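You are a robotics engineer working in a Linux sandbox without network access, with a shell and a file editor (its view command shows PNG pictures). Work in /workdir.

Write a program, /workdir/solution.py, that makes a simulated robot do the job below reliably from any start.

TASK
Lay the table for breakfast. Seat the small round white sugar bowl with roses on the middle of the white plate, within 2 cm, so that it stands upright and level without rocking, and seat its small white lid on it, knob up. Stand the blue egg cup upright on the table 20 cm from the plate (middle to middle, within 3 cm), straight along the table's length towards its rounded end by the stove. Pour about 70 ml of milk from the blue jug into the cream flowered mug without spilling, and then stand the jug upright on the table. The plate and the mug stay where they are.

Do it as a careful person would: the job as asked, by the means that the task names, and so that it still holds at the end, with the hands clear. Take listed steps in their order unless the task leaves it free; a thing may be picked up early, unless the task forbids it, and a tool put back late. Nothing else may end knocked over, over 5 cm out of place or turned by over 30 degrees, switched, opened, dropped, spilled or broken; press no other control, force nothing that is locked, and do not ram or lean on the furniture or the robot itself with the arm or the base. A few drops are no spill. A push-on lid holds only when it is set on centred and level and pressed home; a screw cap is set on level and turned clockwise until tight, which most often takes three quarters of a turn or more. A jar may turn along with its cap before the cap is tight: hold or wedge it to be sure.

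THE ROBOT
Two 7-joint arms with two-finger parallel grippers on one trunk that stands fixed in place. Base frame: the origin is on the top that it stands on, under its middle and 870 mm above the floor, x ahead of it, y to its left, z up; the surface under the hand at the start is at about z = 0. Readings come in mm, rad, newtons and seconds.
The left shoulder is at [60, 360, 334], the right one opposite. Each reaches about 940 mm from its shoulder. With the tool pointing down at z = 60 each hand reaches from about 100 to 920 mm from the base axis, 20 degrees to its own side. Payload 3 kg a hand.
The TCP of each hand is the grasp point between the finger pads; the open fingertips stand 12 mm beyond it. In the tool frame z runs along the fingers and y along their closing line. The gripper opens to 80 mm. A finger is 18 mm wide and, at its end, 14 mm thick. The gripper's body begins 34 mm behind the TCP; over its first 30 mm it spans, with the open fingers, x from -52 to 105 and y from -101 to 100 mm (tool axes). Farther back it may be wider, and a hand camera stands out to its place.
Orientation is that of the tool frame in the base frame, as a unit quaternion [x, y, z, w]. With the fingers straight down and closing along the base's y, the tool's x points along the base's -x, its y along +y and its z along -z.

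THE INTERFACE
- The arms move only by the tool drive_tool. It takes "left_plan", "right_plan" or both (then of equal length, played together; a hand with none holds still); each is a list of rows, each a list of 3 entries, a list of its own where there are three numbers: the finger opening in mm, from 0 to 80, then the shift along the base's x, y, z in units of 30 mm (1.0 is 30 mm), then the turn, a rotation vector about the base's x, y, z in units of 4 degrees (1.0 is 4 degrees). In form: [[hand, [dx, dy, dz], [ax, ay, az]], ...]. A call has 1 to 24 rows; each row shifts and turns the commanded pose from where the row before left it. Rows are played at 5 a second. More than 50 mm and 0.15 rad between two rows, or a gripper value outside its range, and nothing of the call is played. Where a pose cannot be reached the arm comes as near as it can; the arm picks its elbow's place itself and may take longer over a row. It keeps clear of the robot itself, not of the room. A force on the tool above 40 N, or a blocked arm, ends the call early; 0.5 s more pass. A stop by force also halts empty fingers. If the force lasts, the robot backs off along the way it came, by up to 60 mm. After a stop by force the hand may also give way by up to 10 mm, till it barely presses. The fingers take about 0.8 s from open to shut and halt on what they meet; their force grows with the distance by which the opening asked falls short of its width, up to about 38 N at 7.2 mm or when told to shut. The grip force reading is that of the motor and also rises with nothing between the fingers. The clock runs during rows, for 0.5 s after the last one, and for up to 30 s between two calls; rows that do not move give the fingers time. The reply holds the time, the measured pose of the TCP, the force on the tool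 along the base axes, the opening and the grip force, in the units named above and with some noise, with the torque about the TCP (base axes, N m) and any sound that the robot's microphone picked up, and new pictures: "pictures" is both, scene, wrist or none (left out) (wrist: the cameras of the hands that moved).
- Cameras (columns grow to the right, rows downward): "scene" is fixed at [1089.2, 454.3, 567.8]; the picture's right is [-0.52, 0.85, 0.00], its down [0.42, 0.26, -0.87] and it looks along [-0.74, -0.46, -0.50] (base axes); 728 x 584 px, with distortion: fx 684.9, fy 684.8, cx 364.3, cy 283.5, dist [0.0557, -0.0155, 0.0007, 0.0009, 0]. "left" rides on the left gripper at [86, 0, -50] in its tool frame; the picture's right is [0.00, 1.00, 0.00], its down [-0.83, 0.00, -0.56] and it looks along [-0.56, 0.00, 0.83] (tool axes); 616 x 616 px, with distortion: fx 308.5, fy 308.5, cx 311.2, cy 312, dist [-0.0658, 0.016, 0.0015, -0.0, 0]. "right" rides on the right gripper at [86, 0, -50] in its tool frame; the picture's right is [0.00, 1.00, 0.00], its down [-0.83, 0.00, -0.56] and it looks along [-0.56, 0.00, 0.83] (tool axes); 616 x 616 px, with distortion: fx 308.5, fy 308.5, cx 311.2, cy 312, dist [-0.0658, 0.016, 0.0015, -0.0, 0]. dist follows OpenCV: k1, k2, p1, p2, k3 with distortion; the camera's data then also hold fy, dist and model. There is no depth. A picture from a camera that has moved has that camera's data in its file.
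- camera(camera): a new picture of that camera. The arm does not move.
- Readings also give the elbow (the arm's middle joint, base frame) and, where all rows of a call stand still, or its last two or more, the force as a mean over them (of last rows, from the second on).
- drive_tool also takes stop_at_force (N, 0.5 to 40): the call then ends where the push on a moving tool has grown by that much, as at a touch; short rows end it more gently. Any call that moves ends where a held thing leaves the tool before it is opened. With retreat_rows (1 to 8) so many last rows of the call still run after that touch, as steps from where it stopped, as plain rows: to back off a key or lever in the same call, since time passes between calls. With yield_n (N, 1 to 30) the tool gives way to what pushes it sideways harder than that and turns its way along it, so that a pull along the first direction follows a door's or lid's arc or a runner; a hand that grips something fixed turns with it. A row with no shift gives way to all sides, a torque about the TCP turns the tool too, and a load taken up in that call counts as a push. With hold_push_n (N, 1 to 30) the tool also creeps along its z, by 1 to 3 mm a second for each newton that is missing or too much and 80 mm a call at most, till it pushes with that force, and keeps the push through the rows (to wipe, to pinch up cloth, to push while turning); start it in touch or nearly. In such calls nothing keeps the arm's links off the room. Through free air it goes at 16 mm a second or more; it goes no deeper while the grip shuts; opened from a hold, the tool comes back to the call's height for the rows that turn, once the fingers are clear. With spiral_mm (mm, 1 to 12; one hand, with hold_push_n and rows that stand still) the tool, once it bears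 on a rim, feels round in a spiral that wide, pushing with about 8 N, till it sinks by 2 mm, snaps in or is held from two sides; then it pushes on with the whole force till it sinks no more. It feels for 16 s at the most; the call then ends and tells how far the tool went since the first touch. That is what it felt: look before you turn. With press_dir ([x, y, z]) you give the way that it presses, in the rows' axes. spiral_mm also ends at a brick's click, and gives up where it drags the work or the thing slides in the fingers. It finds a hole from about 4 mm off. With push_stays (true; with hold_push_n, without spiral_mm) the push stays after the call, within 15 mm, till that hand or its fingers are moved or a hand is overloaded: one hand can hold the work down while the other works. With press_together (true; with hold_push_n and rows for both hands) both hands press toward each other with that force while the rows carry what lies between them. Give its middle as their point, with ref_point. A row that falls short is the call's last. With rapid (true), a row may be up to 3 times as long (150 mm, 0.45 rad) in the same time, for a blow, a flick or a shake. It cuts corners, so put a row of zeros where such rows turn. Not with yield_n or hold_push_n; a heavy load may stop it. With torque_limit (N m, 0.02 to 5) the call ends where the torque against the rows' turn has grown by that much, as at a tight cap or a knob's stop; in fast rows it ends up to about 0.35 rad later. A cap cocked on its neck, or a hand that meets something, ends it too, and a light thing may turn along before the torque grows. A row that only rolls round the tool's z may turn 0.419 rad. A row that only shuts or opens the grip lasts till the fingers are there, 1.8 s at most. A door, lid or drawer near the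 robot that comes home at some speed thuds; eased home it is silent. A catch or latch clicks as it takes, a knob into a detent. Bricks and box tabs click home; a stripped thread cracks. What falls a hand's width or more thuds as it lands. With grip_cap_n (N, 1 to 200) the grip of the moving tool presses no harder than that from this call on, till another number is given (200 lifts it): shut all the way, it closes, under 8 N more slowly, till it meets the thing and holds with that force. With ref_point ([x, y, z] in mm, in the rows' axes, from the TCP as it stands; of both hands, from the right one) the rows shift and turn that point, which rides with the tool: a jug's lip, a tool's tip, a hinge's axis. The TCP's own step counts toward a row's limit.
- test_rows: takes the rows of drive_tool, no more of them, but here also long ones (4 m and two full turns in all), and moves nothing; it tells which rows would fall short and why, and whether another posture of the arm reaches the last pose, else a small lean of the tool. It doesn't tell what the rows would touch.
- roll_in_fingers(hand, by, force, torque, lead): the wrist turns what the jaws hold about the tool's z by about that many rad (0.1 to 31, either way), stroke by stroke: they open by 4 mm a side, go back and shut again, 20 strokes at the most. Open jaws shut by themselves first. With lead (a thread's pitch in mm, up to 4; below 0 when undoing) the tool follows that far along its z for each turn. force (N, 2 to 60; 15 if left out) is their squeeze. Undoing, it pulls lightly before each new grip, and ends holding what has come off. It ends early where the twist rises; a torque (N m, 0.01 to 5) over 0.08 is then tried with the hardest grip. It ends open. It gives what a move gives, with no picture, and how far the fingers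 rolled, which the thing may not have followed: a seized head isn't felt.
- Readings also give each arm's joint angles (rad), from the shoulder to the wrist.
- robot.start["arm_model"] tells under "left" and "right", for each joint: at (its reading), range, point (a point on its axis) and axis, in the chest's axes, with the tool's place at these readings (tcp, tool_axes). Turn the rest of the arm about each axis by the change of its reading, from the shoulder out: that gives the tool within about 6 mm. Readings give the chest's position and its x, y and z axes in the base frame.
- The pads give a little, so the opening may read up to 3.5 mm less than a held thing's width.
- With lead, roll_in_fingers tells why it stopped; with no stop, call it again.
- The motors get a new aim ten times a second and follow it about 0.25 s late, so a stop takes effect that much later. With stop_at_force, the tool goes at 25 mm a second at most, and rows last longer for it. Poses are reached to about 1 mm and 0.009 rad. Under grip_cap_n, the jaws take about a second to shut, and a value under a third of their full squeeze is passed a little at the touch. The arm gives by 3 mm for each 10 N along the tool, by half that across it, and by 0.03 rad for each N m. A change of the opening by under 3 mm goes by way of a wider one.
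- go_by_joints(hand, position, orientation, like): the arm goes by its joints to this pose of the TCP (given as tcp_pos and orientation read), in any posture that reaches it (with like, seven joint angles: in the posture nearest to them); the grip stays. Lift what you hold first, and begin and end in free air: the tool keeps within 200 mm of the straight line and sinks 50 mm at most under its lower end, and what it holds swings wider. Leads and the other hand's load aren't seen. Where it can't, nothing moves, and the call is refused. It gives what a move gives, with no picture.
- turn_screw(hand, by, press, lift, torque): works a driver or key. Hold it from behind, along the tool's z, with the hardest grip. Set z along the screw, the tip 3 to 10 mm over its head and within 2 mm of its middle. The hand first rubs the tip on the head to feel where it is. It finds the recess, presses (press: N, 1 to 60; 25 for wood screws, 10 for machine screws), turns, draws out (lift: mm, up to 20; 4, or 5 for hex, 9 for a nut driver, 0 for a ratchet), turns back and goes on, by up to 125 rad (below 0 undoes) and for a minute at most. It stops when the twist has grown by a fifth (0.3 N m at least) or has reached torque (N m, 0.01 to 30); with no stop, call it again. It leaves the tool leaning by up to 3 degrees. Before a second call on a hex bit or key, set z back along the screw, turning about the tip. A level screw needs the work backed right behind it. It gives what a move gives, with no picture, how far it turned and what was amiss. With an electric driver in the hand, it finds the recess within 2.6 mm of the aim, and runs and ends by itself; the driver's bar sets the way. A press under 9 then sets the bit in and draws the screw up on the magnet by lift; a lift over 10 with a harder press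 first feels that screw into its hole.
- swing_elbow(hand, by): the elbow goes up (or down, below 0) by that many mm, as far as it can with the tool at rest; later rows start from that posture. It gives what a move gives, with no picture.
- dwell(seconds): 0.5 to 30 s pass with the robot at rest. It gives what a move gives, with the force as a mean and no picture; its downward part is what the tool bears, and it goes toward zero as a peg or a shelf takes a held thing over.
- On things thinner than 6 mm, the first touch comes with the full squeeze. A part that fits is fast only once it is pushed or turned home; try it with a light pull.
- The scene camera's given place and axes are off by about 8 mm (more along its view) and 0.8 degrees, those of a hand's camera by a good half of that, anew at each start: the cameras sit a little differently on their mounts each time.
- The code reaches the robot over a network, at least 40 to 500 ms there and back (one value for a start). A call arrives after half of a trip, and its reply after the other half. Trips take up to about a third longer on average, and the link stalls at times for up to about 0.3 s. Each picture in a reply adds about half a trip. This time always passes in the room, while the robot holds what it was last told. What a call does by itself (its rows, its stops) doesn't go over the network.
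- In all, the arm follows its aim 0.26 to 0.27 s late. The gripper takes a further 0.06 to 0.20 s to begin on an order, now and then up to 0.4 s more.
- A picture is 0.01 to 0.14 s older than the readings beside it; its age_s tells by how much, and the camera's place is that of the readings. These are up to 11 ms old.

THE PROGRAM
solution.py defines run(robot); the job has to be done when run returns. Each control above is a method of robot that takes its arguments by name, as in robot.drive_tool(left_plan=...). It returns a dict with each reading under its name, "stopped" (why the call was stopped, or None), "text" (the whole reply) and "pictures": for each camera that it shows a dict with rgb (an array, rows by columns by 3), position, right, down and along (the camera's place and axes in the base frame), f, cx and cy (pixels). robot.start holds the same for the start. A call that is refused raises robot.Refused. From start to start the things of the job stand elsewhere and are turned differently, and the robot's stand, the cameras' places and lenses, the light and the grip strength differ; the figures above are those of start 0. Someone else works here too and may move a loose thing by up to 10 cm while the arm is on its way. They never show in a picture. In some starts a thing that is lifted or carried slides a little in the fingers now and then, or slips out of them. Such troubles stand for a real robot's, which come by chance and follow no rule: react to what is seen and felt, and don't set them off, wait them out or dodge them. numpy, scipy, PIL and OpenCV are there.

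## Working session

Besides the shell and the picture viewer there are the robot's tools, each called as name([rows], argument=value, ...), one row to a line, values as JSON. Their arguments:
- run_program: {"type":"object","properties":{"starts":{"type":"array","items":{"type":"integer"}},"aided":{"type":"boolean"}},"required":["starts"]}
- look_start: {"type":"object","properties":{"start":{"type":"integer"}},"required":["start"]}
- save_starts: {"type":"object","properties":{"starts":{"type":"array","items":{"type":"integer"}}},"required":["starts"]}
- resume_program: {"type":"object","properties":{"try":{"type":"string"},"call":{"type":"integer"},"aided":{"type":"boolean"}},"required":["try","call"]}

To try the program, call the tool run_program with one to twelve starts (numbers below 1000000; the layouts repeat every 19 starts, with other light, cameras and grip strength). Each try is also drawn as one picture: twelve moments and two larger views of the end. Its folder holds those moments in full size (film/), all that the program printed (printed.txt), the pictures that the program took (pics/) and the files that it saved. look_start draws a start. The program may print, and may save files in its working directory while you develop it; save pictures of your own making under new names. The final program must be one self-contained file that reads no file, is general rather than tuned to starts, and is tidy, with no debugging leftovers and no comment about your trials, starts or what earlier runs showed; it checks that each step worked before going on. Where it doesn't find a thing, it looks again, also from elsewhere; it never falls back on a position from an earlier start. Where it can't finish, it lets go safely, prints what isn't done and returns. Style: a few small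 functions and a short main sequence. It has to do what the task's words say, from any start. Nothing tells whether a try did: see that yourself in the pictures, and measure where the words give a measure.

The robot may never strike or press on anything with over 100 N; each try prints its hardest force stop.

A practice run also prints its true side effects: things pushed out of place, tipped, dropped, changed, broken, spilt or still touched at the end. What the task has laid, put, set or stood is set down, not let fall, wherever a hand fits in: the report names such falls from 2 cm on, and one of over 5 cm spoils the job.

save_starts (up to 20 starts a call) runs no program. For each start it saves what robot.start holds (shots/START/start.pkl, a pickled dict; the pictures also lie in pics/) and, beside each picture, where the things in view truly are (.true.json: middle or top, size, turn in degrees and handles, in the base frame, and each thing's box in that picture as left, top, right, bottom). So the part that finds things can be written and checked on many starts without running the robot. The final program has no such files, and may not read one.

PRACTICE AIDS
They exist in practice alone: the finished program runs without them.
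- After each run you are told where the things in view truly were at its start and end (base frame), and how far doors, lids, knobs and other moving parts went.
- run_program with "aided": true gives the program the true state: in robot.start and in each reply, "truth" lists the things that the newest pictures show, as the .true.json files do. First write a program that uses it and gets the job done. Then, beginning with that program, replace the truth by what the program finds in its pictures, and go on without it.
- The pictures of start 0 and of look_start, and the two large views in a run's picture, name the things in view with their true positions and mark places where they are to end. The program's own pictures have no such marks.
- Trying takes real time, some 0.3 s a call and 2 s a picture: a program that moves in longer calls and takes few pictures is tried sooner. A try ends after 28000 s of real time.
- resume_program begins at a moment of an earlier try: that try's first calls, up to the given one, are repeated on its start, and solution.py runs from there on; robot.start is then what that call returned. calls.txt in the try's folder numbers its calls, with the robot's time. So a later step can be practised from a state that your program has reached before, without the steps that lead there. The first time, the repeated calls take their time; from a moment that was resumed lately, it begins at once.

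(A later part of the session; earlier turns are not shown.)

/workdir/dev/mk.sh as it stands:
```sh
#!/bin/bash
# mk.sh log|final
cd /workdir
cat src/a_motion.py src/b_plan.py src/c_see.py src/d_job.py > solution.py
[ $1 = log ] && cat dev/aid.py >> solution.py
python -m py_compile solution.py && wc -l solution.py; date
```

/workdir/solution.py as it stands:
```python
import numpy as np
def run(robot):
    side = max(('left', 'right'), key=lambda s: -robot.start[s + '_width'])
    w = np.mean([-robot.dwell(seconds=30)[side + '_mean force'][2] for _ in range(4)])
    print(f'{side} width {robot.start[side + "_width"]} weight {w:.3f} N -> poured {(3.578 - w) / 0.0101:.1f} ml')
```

resume_program(try="035_start102", call=110)

```text
start 102: the program ran to its end; ended at 483 s after 4 calls; force stops 0; side effects: milk jug tipped; milk jug is still touched; picture: runs/039_start102/film.png
truly, at the start (base frame, mm): rose sugar bowl middle [270.0, -344.0, 39.0], turned -22.0 degrees; side plate top [285.0, -140.0, 6.0], turned -180.0 degrees; sugar bowl lid middle [387.0, -477.0, 21.0], turned -176.0 degrees; egg cup middle [522.0, -292.0, 31.0], turned 102.0 degrees; work table top [250.0, 60.0, 0.0], turned -180.0 degrees; milk jug middle [322.0, 239.0, 50.0], turned -25.0 degrees; flowered mug middle [416.0, 74.0, 32.0], turned -48.0 degrees; side plate middle [285.0, -140.0, 10.0], turned -180.0 degrees
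truly, at the end (base frame, mm): rose sugar bowl middle [284.0, -137.0, 45.0], turned -23.0 degrees; side plate top [285.0, -140.0, 6.0], turned -180.0 degrees; sugar bowl lid middle [285.0, -138.0, 102.0], turned -180.0 degrees; egg cup middle [288.0, -339.0, 31.0], turned 102.0 degrees; work table top [250.0, 60.0, 0.0], turned -180.0 degrees; milk jug middle [472.0, 56.0, 136.0], turned -16.0 degrees; flowered mug middle [416.0, 74.0, 32.0], turned -48.0 degrees; side plate middle [285.0, -140.0, 10.0], turned -180.0 degrees
right width 6.0 weight 2.810 N -> poured 76.0 ml
```

resume_program(try="035_start103", call=156)

```text
start 103: the program ran to its end; ended at 627 s after 4 calls; force stops 0; side effects: milk jug tipped; milk jug is still touched; sugar bowl lid was dropped, not set down; rose sugar bowl was let fall 2 cm into its place; picture: runs/040_start103/film.png
truly, at the start (base frame, mm): rose sugar bowl middle [445.0, 408.0, 39.0], turned -69.0 degrees; side plate top [465.0, -78.0, 6.0], turned 0.0 degrees; sugar bowl lid middle [301.0, -60.0, 21.0], turned -100.0 degrees; egg cup middle [205.0, -40.0, 31.0], turned -111.0 degrees; work table top [250.0, -110.0, 0.0], turned 0.0 degrees; milk jug middle [311.0, -420.0, 50.0], turned 16.0 degrees; flowered mug middle [305.0, -245.0, 32.0], turned 161.0 degrees; side plate middle [465.0, -78.0, 10.0], turned 0.0 degrees
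truly, at the end (base frame, mm): rose sugar bowl middle [450.0, 341.0, 39.0], turned -68.0 degrees; side plate top [465.0, -78.0, 6.0], turned 0.0 degrees; sugar bowl lid middle [466.0, -80.0, 27.0], turned -90.0 degrees; egg cup middle [463.0, 124.0, 31.0], turned -166.0 degrees; work table top [250.0, -110.0, 0.0], turned 0.0 degrees; milk jug middle [322.0, -174.0, 132.0], turned 84.0 degrees; flowered mug middle [305.0, -245.0, 32.0], turned 161.0 degrees; side plate middle [465.0, -78.0, 10.0], turned 0.0 degrees
right width 6.3 weight 2.893 N -> poured 67.9 ml
```

resume_program(try="035_start104", call=135)

```text
start 104: the program ran to its end; ended at 635 s after 4 calls; force stops 0; side effects: milk jug tipped; milk jug is still touched; picture: runs/041_start104/film.png
truly, at the start (base frame, mm): rose sugar bowl middle [230.0, -595.0, 39.0], turned 16.0 degrees; side plate top [294.0, -339.0, 6.0], turned -180.0 degrees; sugar bowl lid middle [549.0, -503.0, 21.0], turned 122.0 degrees; egg cup middle [412.0, -76.0, 31.0], turned -78.0 degrees; work table top [250.0, -190.0, 0.0], turned -180.0 degrees; milk jug middle [176.0, 63.0, 50.0], turned 15.0 degrees; flowered mug middle [549.0, -35.0, 32.0], turned 113.0 degrees; side plate middle [294.0, -339.0, 10.0], turned -180.0 degrees
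truly, at the end (base frame, mm): rose sugar bowl middle [293.0, -340.0, 45.0], turned 23.0 degrees; side plate top [294.0, -339.0, 6.0], turned 180.0 degrees; sugar bowl lid middle [293.0, -340.0, 102.0], turned 119.0 degrees; egg cup middle [291.0, -536.0, 31.0], turned -77.0 degrees; work table top [250.0, -190.0, 0.0], turned -180.0 degrees; milk jug middle [630.0, -76.0, 133.0], turned -12.0 degrees; flowered mug middle [549.0, -35.0, 32.0], turned 113.0 degrees; side plate middle [294.0, -339.0, 10.0], turned 180.0 degrees
right width 6.2 weight 2.850 N -> poured 72.1 ml
```

resume_program(try="035_start105", call=113)

```text
start 105: the program ran to its end; ended at 579 s after 4 calls; force stops 0; side effects: milk jug tipped; milk jug is still touched; picture: runs/042_start105/film.png
truly, at the start (base frame, mm): rose sugar bowl middle [93.0, -196.0, 39.0], turned -142.0 degrees; side plate top [291.0, 54.0, 6.0], turned -180.0 degrees; sugar bowl lid middle [386.0, -328.0, 21.0], turned -105.0 degrees; egg cup middle [542.0, -71.0, 31.0], turned -52.0 degrees; work table top [250.0, 110.0, 0.0], turned -180.0 degrees; milk jug middle [439.0, 403.0, 50.0], turned 100.0 degrees; flowered mug middle [553.0, 142.0, 32.0], turned -36.0 degrees
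truly, at the end (base frame, mm): rose sugar bowl middle [291.0, 53.0, 45.0], turned -145.0 degrees; sugar bowl lid middle [290.0, 53.0, 102.0], turned -105.0 degrees; egg cup middle [294.0, -146.0, 31.0], turned -52.0 degrees; milk jug middle [528.0, 225.0, 133.0], turned 95.0 degrees; flowered mug middle [553.0, 142.0, 32.0], turned -36.0 degrees; side plate middle [291.0, 54.0, 10.0], turned -180.0 degrees
left width 6.3 weight 2.853 N -> poured 71.8 ml
```

resume_program(try="035_start106", call=114)

```text
start 106: the program ran to its end; ended at 576 s after 4 calls; force stops 0; side effects: milk jug tipped; milk jug is still touched; picture: runs/043_start106/film.png
truly, at the start (base frame, mm): rose sugar bowl middle [277.0, 82.0, 39.0], turned -40.0 degrees; side plate top [321.0, 367.0, 6.0], turned 180.0 degrees; sugar bowl lid middle [417.0, -224.0, 21.0], turned -3.0 degrees; egg cup middle [507.0, 151.0, 31.0], turned -159.0 degrees; milk jug middle [298.0, 657.0, 50.0], turned -156.0 degrees; flowered mug middle [478.0, 559.0, 32.0], turned -139.0 degrees; side plate middle [321.0, 367.0, 10.0], turned 180.0 degrees
truly, at the end (base frame, mm): side plate top [321.0, 367.0, 6.0], turned 180.0 degrees; egg cup middle [320.0, 166.0, 31.0], turned -160.0 degrees; milk jug middle [424.0, 593.0, 135.0], turned 162.0 degrees; flowered mug middle [478.0, 559.0, 32.0], turned -139.0 degrees; side plate middle [321.0, 367.0, 10.0], turned 180.0 degrees
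left width 6.4 weight 2.850 N -> poured 72.1 ml
```

resume_program(try="035_start107", call=131)

```text
start 107: the program ran to its end; ended at 587 s after 4 calls; force stops 0; side effects: milk jug tipped; milk jug is still touched; picture: runs/044_start107/film.png
truly, at the start (base frame, mm): rose sugar bowl middle [503.0, -465.0, 39.0], turned 173.0 degrees; side plate top [236.0, -31.0, 6.0], turned 180.0 degrees; sugar bowl lid middle [517.0, -345.0, 21.0], turned 71.0 degrees; egg cup middle [434.0, -117.0, 31.0], turned 82.0 degrees; work table top [200.0, -40.0, 0.0], turned 180.0 degrees; milk jug middle [284.0, 426.0, 50.0], turned 114.0 degrees; flowered mug middle [486.0, 105.0, 32.0], turned -151.0 degrees
truly, at the end (base frame, mm): rose sugar bowl middle [236.0, -30.0, 45.0], turned 176.0 degrees; sugar bowl lid middle [236.0, -30.0, 102.0], turned 120.0 degrees; egg cup middle [236.0, -230.0, 31.0], turned 82.0 degrees; milk jug middle [445.0, 166.0, 132.0], turned 143.0 degrees; flowered mug middle [486.0, 105.0, 32.0], turned -151.0 degrees; side plate middle [236.0, -31.0, 10.0], turned 180.0 degrees
right width 6.2 weight 2.893 N -> poured 67.9 ml
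```

resume_program(try="035_start108", call=111)

```text
start 108: the program ran to its end; ended at 556 s after 4 calls; force stops 0; side effects: milk jug tipped; milk jug is still touched; picture: runs/045_start108/film.png
truly, at the start (base frame, mm): rose sugar bowl middle [224.0, -146.0, 39.0], turned 110.0 degrees; side plate top [142.0, 155.0, 6.0], turned -180.0 degrees; sugar bowl lid middle [417.0, -189.0, 21.0], turned 71.0 degrees; egg cup middle [343.0, 76.0, 31.0], turned 46.0 degrees; work table top [250.0, 60.0, 0.0], turned -180.0 degrees; milk jug middle [283.0, 602.0, 50.0], turned 105.0 degrees; flowered mug middle [372.0, 410.0, 32.0], turned -49.0 degrees
truly, at the end (base frame, mm): rose sugar bowl middle [140.0, 154.0, 45.0], turned 48.0 degrees; side plate top [142.0, 155.0, 6.0], turned -180.0 degrees; sugar bowl lid middle [139.0, 154.0, 102.0], turned 70.0 degrees; egg cup middle [140.0, -47.0, 31.0], turned 46.0 degrees; work table top [250.0, 60.0, 0.0], turned -180.0 degrees; milk jug middle [339.0, 495.0, 133.0], turned 98.0 degrees; flowered mug middle [372.0, 410.0, 32.0], turned -49.0 degrees; side plate middle [142.0, 155.0, 10.0], turned -180.0 degrees
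left width 6.5 weight 2.860 N -> poured 71.1 ml
```

resume_program(try="035_start109", call=130)

```text
start 109: the program ran to its end; ended at 575 s after 4 calls; force stops 0; side effects: milk jug tipped; milk jug is still touched; picture: runs/046_start109/film.png
truly, at the start (base frame, mm): rose sugar bowl middle [339.0, -373.0, 39.0], turned -150.0 degrees; side plate top [177.0, -27.0, 6.0], turned 180.0 degrees; sugar bowl lid middle [286.0, -237.0, 21.0], turned 154.0 degrees; egg cup middle [391.0, -74.0, 31.0], turned 111.0 degrees; work table top [200.0, -40.0, 0.0], turned 180.0 degrees; milk jug middle [18.0, 215.0, 50.0], turned -133.0 degrees; flowered mug middle [393.0, 184.0, 32.0], turned -48.0 degrees
truly, at the end (base frame, mm): rose sugar bowl middle [180.0, -26.0, 45.0], turned -147.0 degrees; side plate top [177.0, -27.0, 6.0], turned 180.0 degrees; sugar bowl lid middle [181.0, -26.0, 102.0], turned -180.0 degrees; egg cup middle [181.0, -227.0, 31.0], turned 111.0 degrees; work table top [200.0, -40.0, 0.0], turned 180.0 degrees; milk jug middle [361.0, 126.0, 132.0], turned -99.0 degrees; flowered mug middle [393.0, 184.0, 32.0], turned -48.0 degrees; side plate middle [177.0, -27.0, 10.0], turned 180.0 degrees
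left width 6.3 weight 2.883 N -> poured 68.9 ml
```

resume_program(try="035_start110", call=138)

```text
start 110: the program ran to its end; ended at 579 s after 4 calls; force stops 0; side effects: milk jug tipped; milk jug is still touched; picture: runs/047_start110/film.png
truly, at the start (base frame, mm): rose sugar bowl middle [511.0, 414.0, 39.0], turned 88.0 degrees; side plate top [408.0, 2.0, 6.0], turned 0.0 degrees; sugar bowl lid middle [333.0, 335.0, 21.0], turned 107.0 degrees; egg cup middle [256.0, 135.0, 31.0], turned 64.0 degrees; work table top [250.0, 90.0, 0.0], turned 0.0 degrees; milk jug middle [403.0, -385.0, 50.0], turned -6.0 degrees; flowered mug middle [183.0, -5.0, 32.0], turned 36.0 degrees; side plate middle [408.0, 2.0, 10.0], turned 0.0 degrees
truly, at the end (base frame, mm): rose sugar bowl middle [409.0, 1.0, 45.0], turned 84.0 degrees; sugar bowl lid middle [408.0, -1.0, 102.0], turned 113.0 degrees; egg cup middle [352.0, 175.0, 31.0], turned 79.0 degrees; milk jug middle [146.0, 47.0, 131.0], turned 99.0 degrees; flowered mug middle [183.0, -5.0, 32.0], turned 36.0 degrees; side plate middle [408.0, 2.0, 10.0], turned 0.0 degrees
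right width 6.1 weight 2.930 N -> poured 64.2 ml
```

```bash
cd /workdir; wc -l solution.py; dev/mk.sh final; cmp solution.py dev/solution_final1.py && cmp solution.py runs/035_start100/solution.py && echo "restored, identical to the tested file"
ls runs | tail -3; ls runs/035_start103/film runs/040_start103/film
```

```text
5 solution.py
853 solution.py
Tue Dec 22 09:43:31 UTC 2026
restored, identical to the tested file
045_start108
046_start109
047_start110
runs/035_start103/film:
00_0s.png
01_26s.png
02_66s.png
03_87s.png
04_125s.png
05_148s.png
06_191s.png
07_243s.png
08_290s.png
09_371s.png
10_474s.png
11_556s.png

runs/040_start103/film:
00_0s.png
01_25s.png
02_71s.png
03_90s.png
04_133s.png
05_160s.png
06_211s.png
07_255s.png
08_300s.png
09_387s.png
10_535s.png
11_627s.png
```

View /workdir/runs/035_start103/film.png

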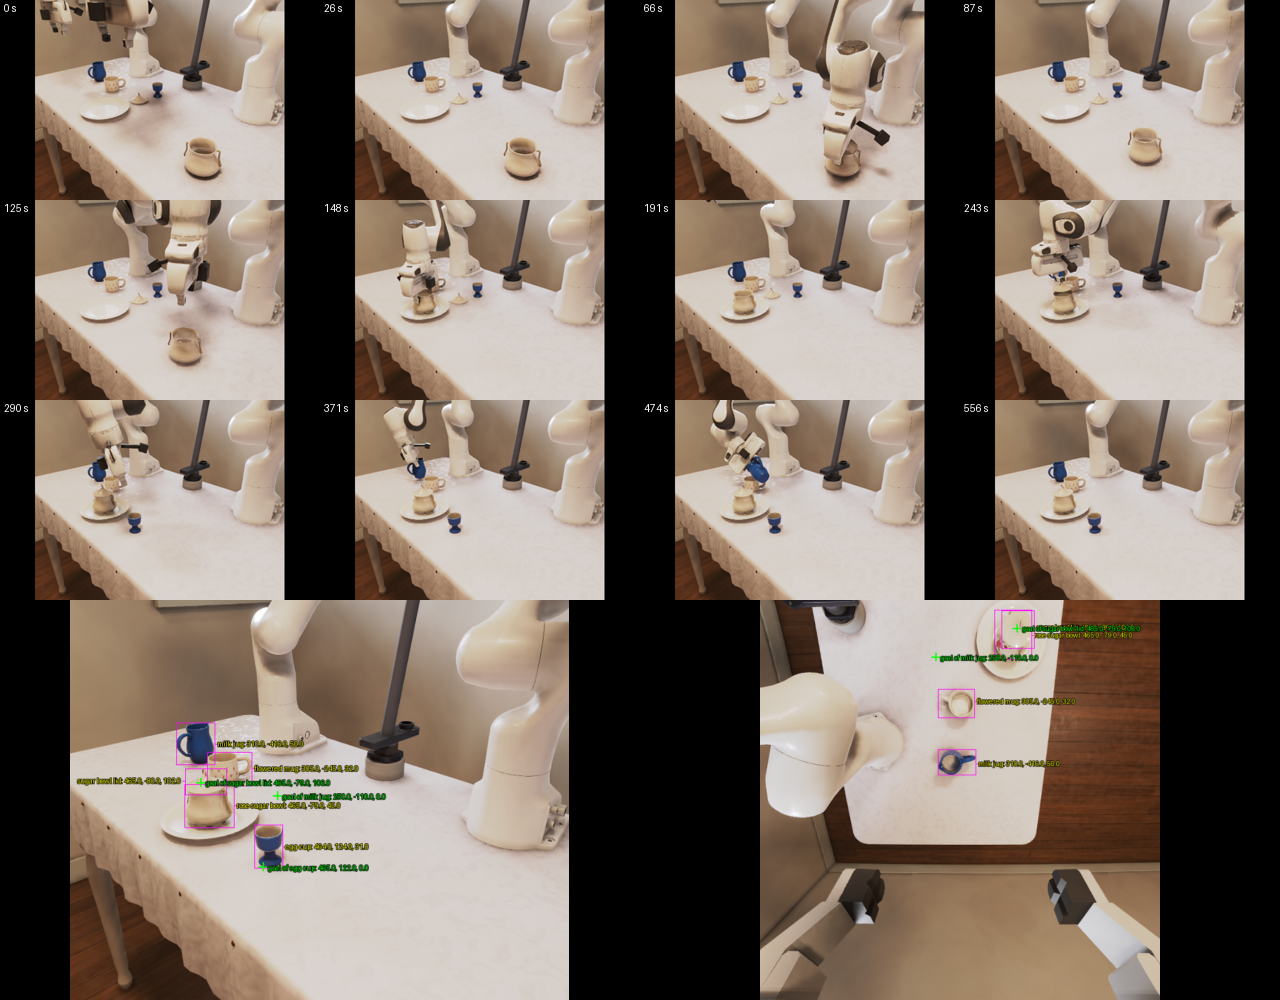

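View /workdir/runs/040_start103/film.png

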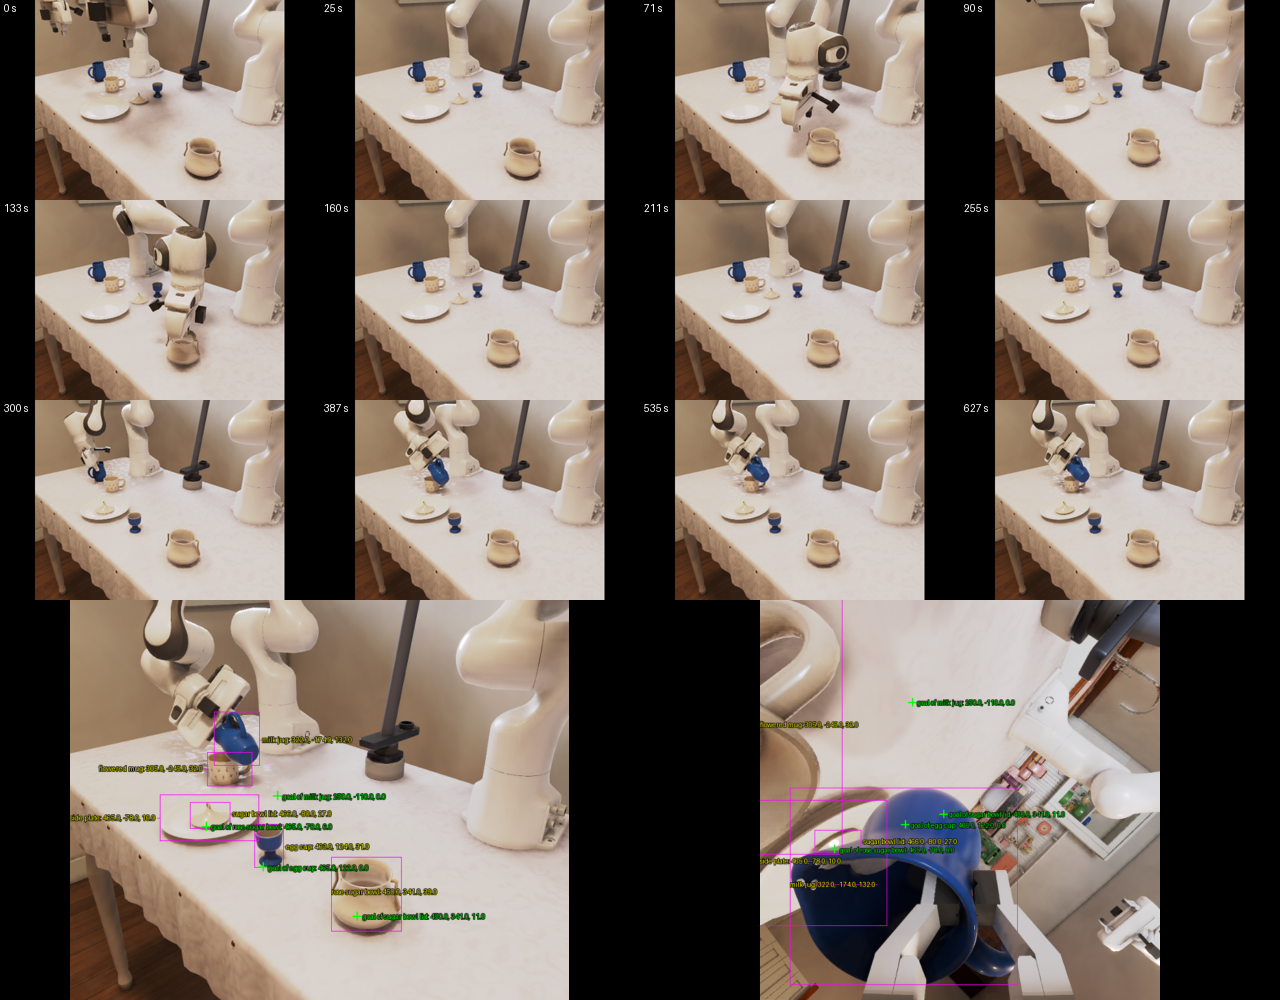

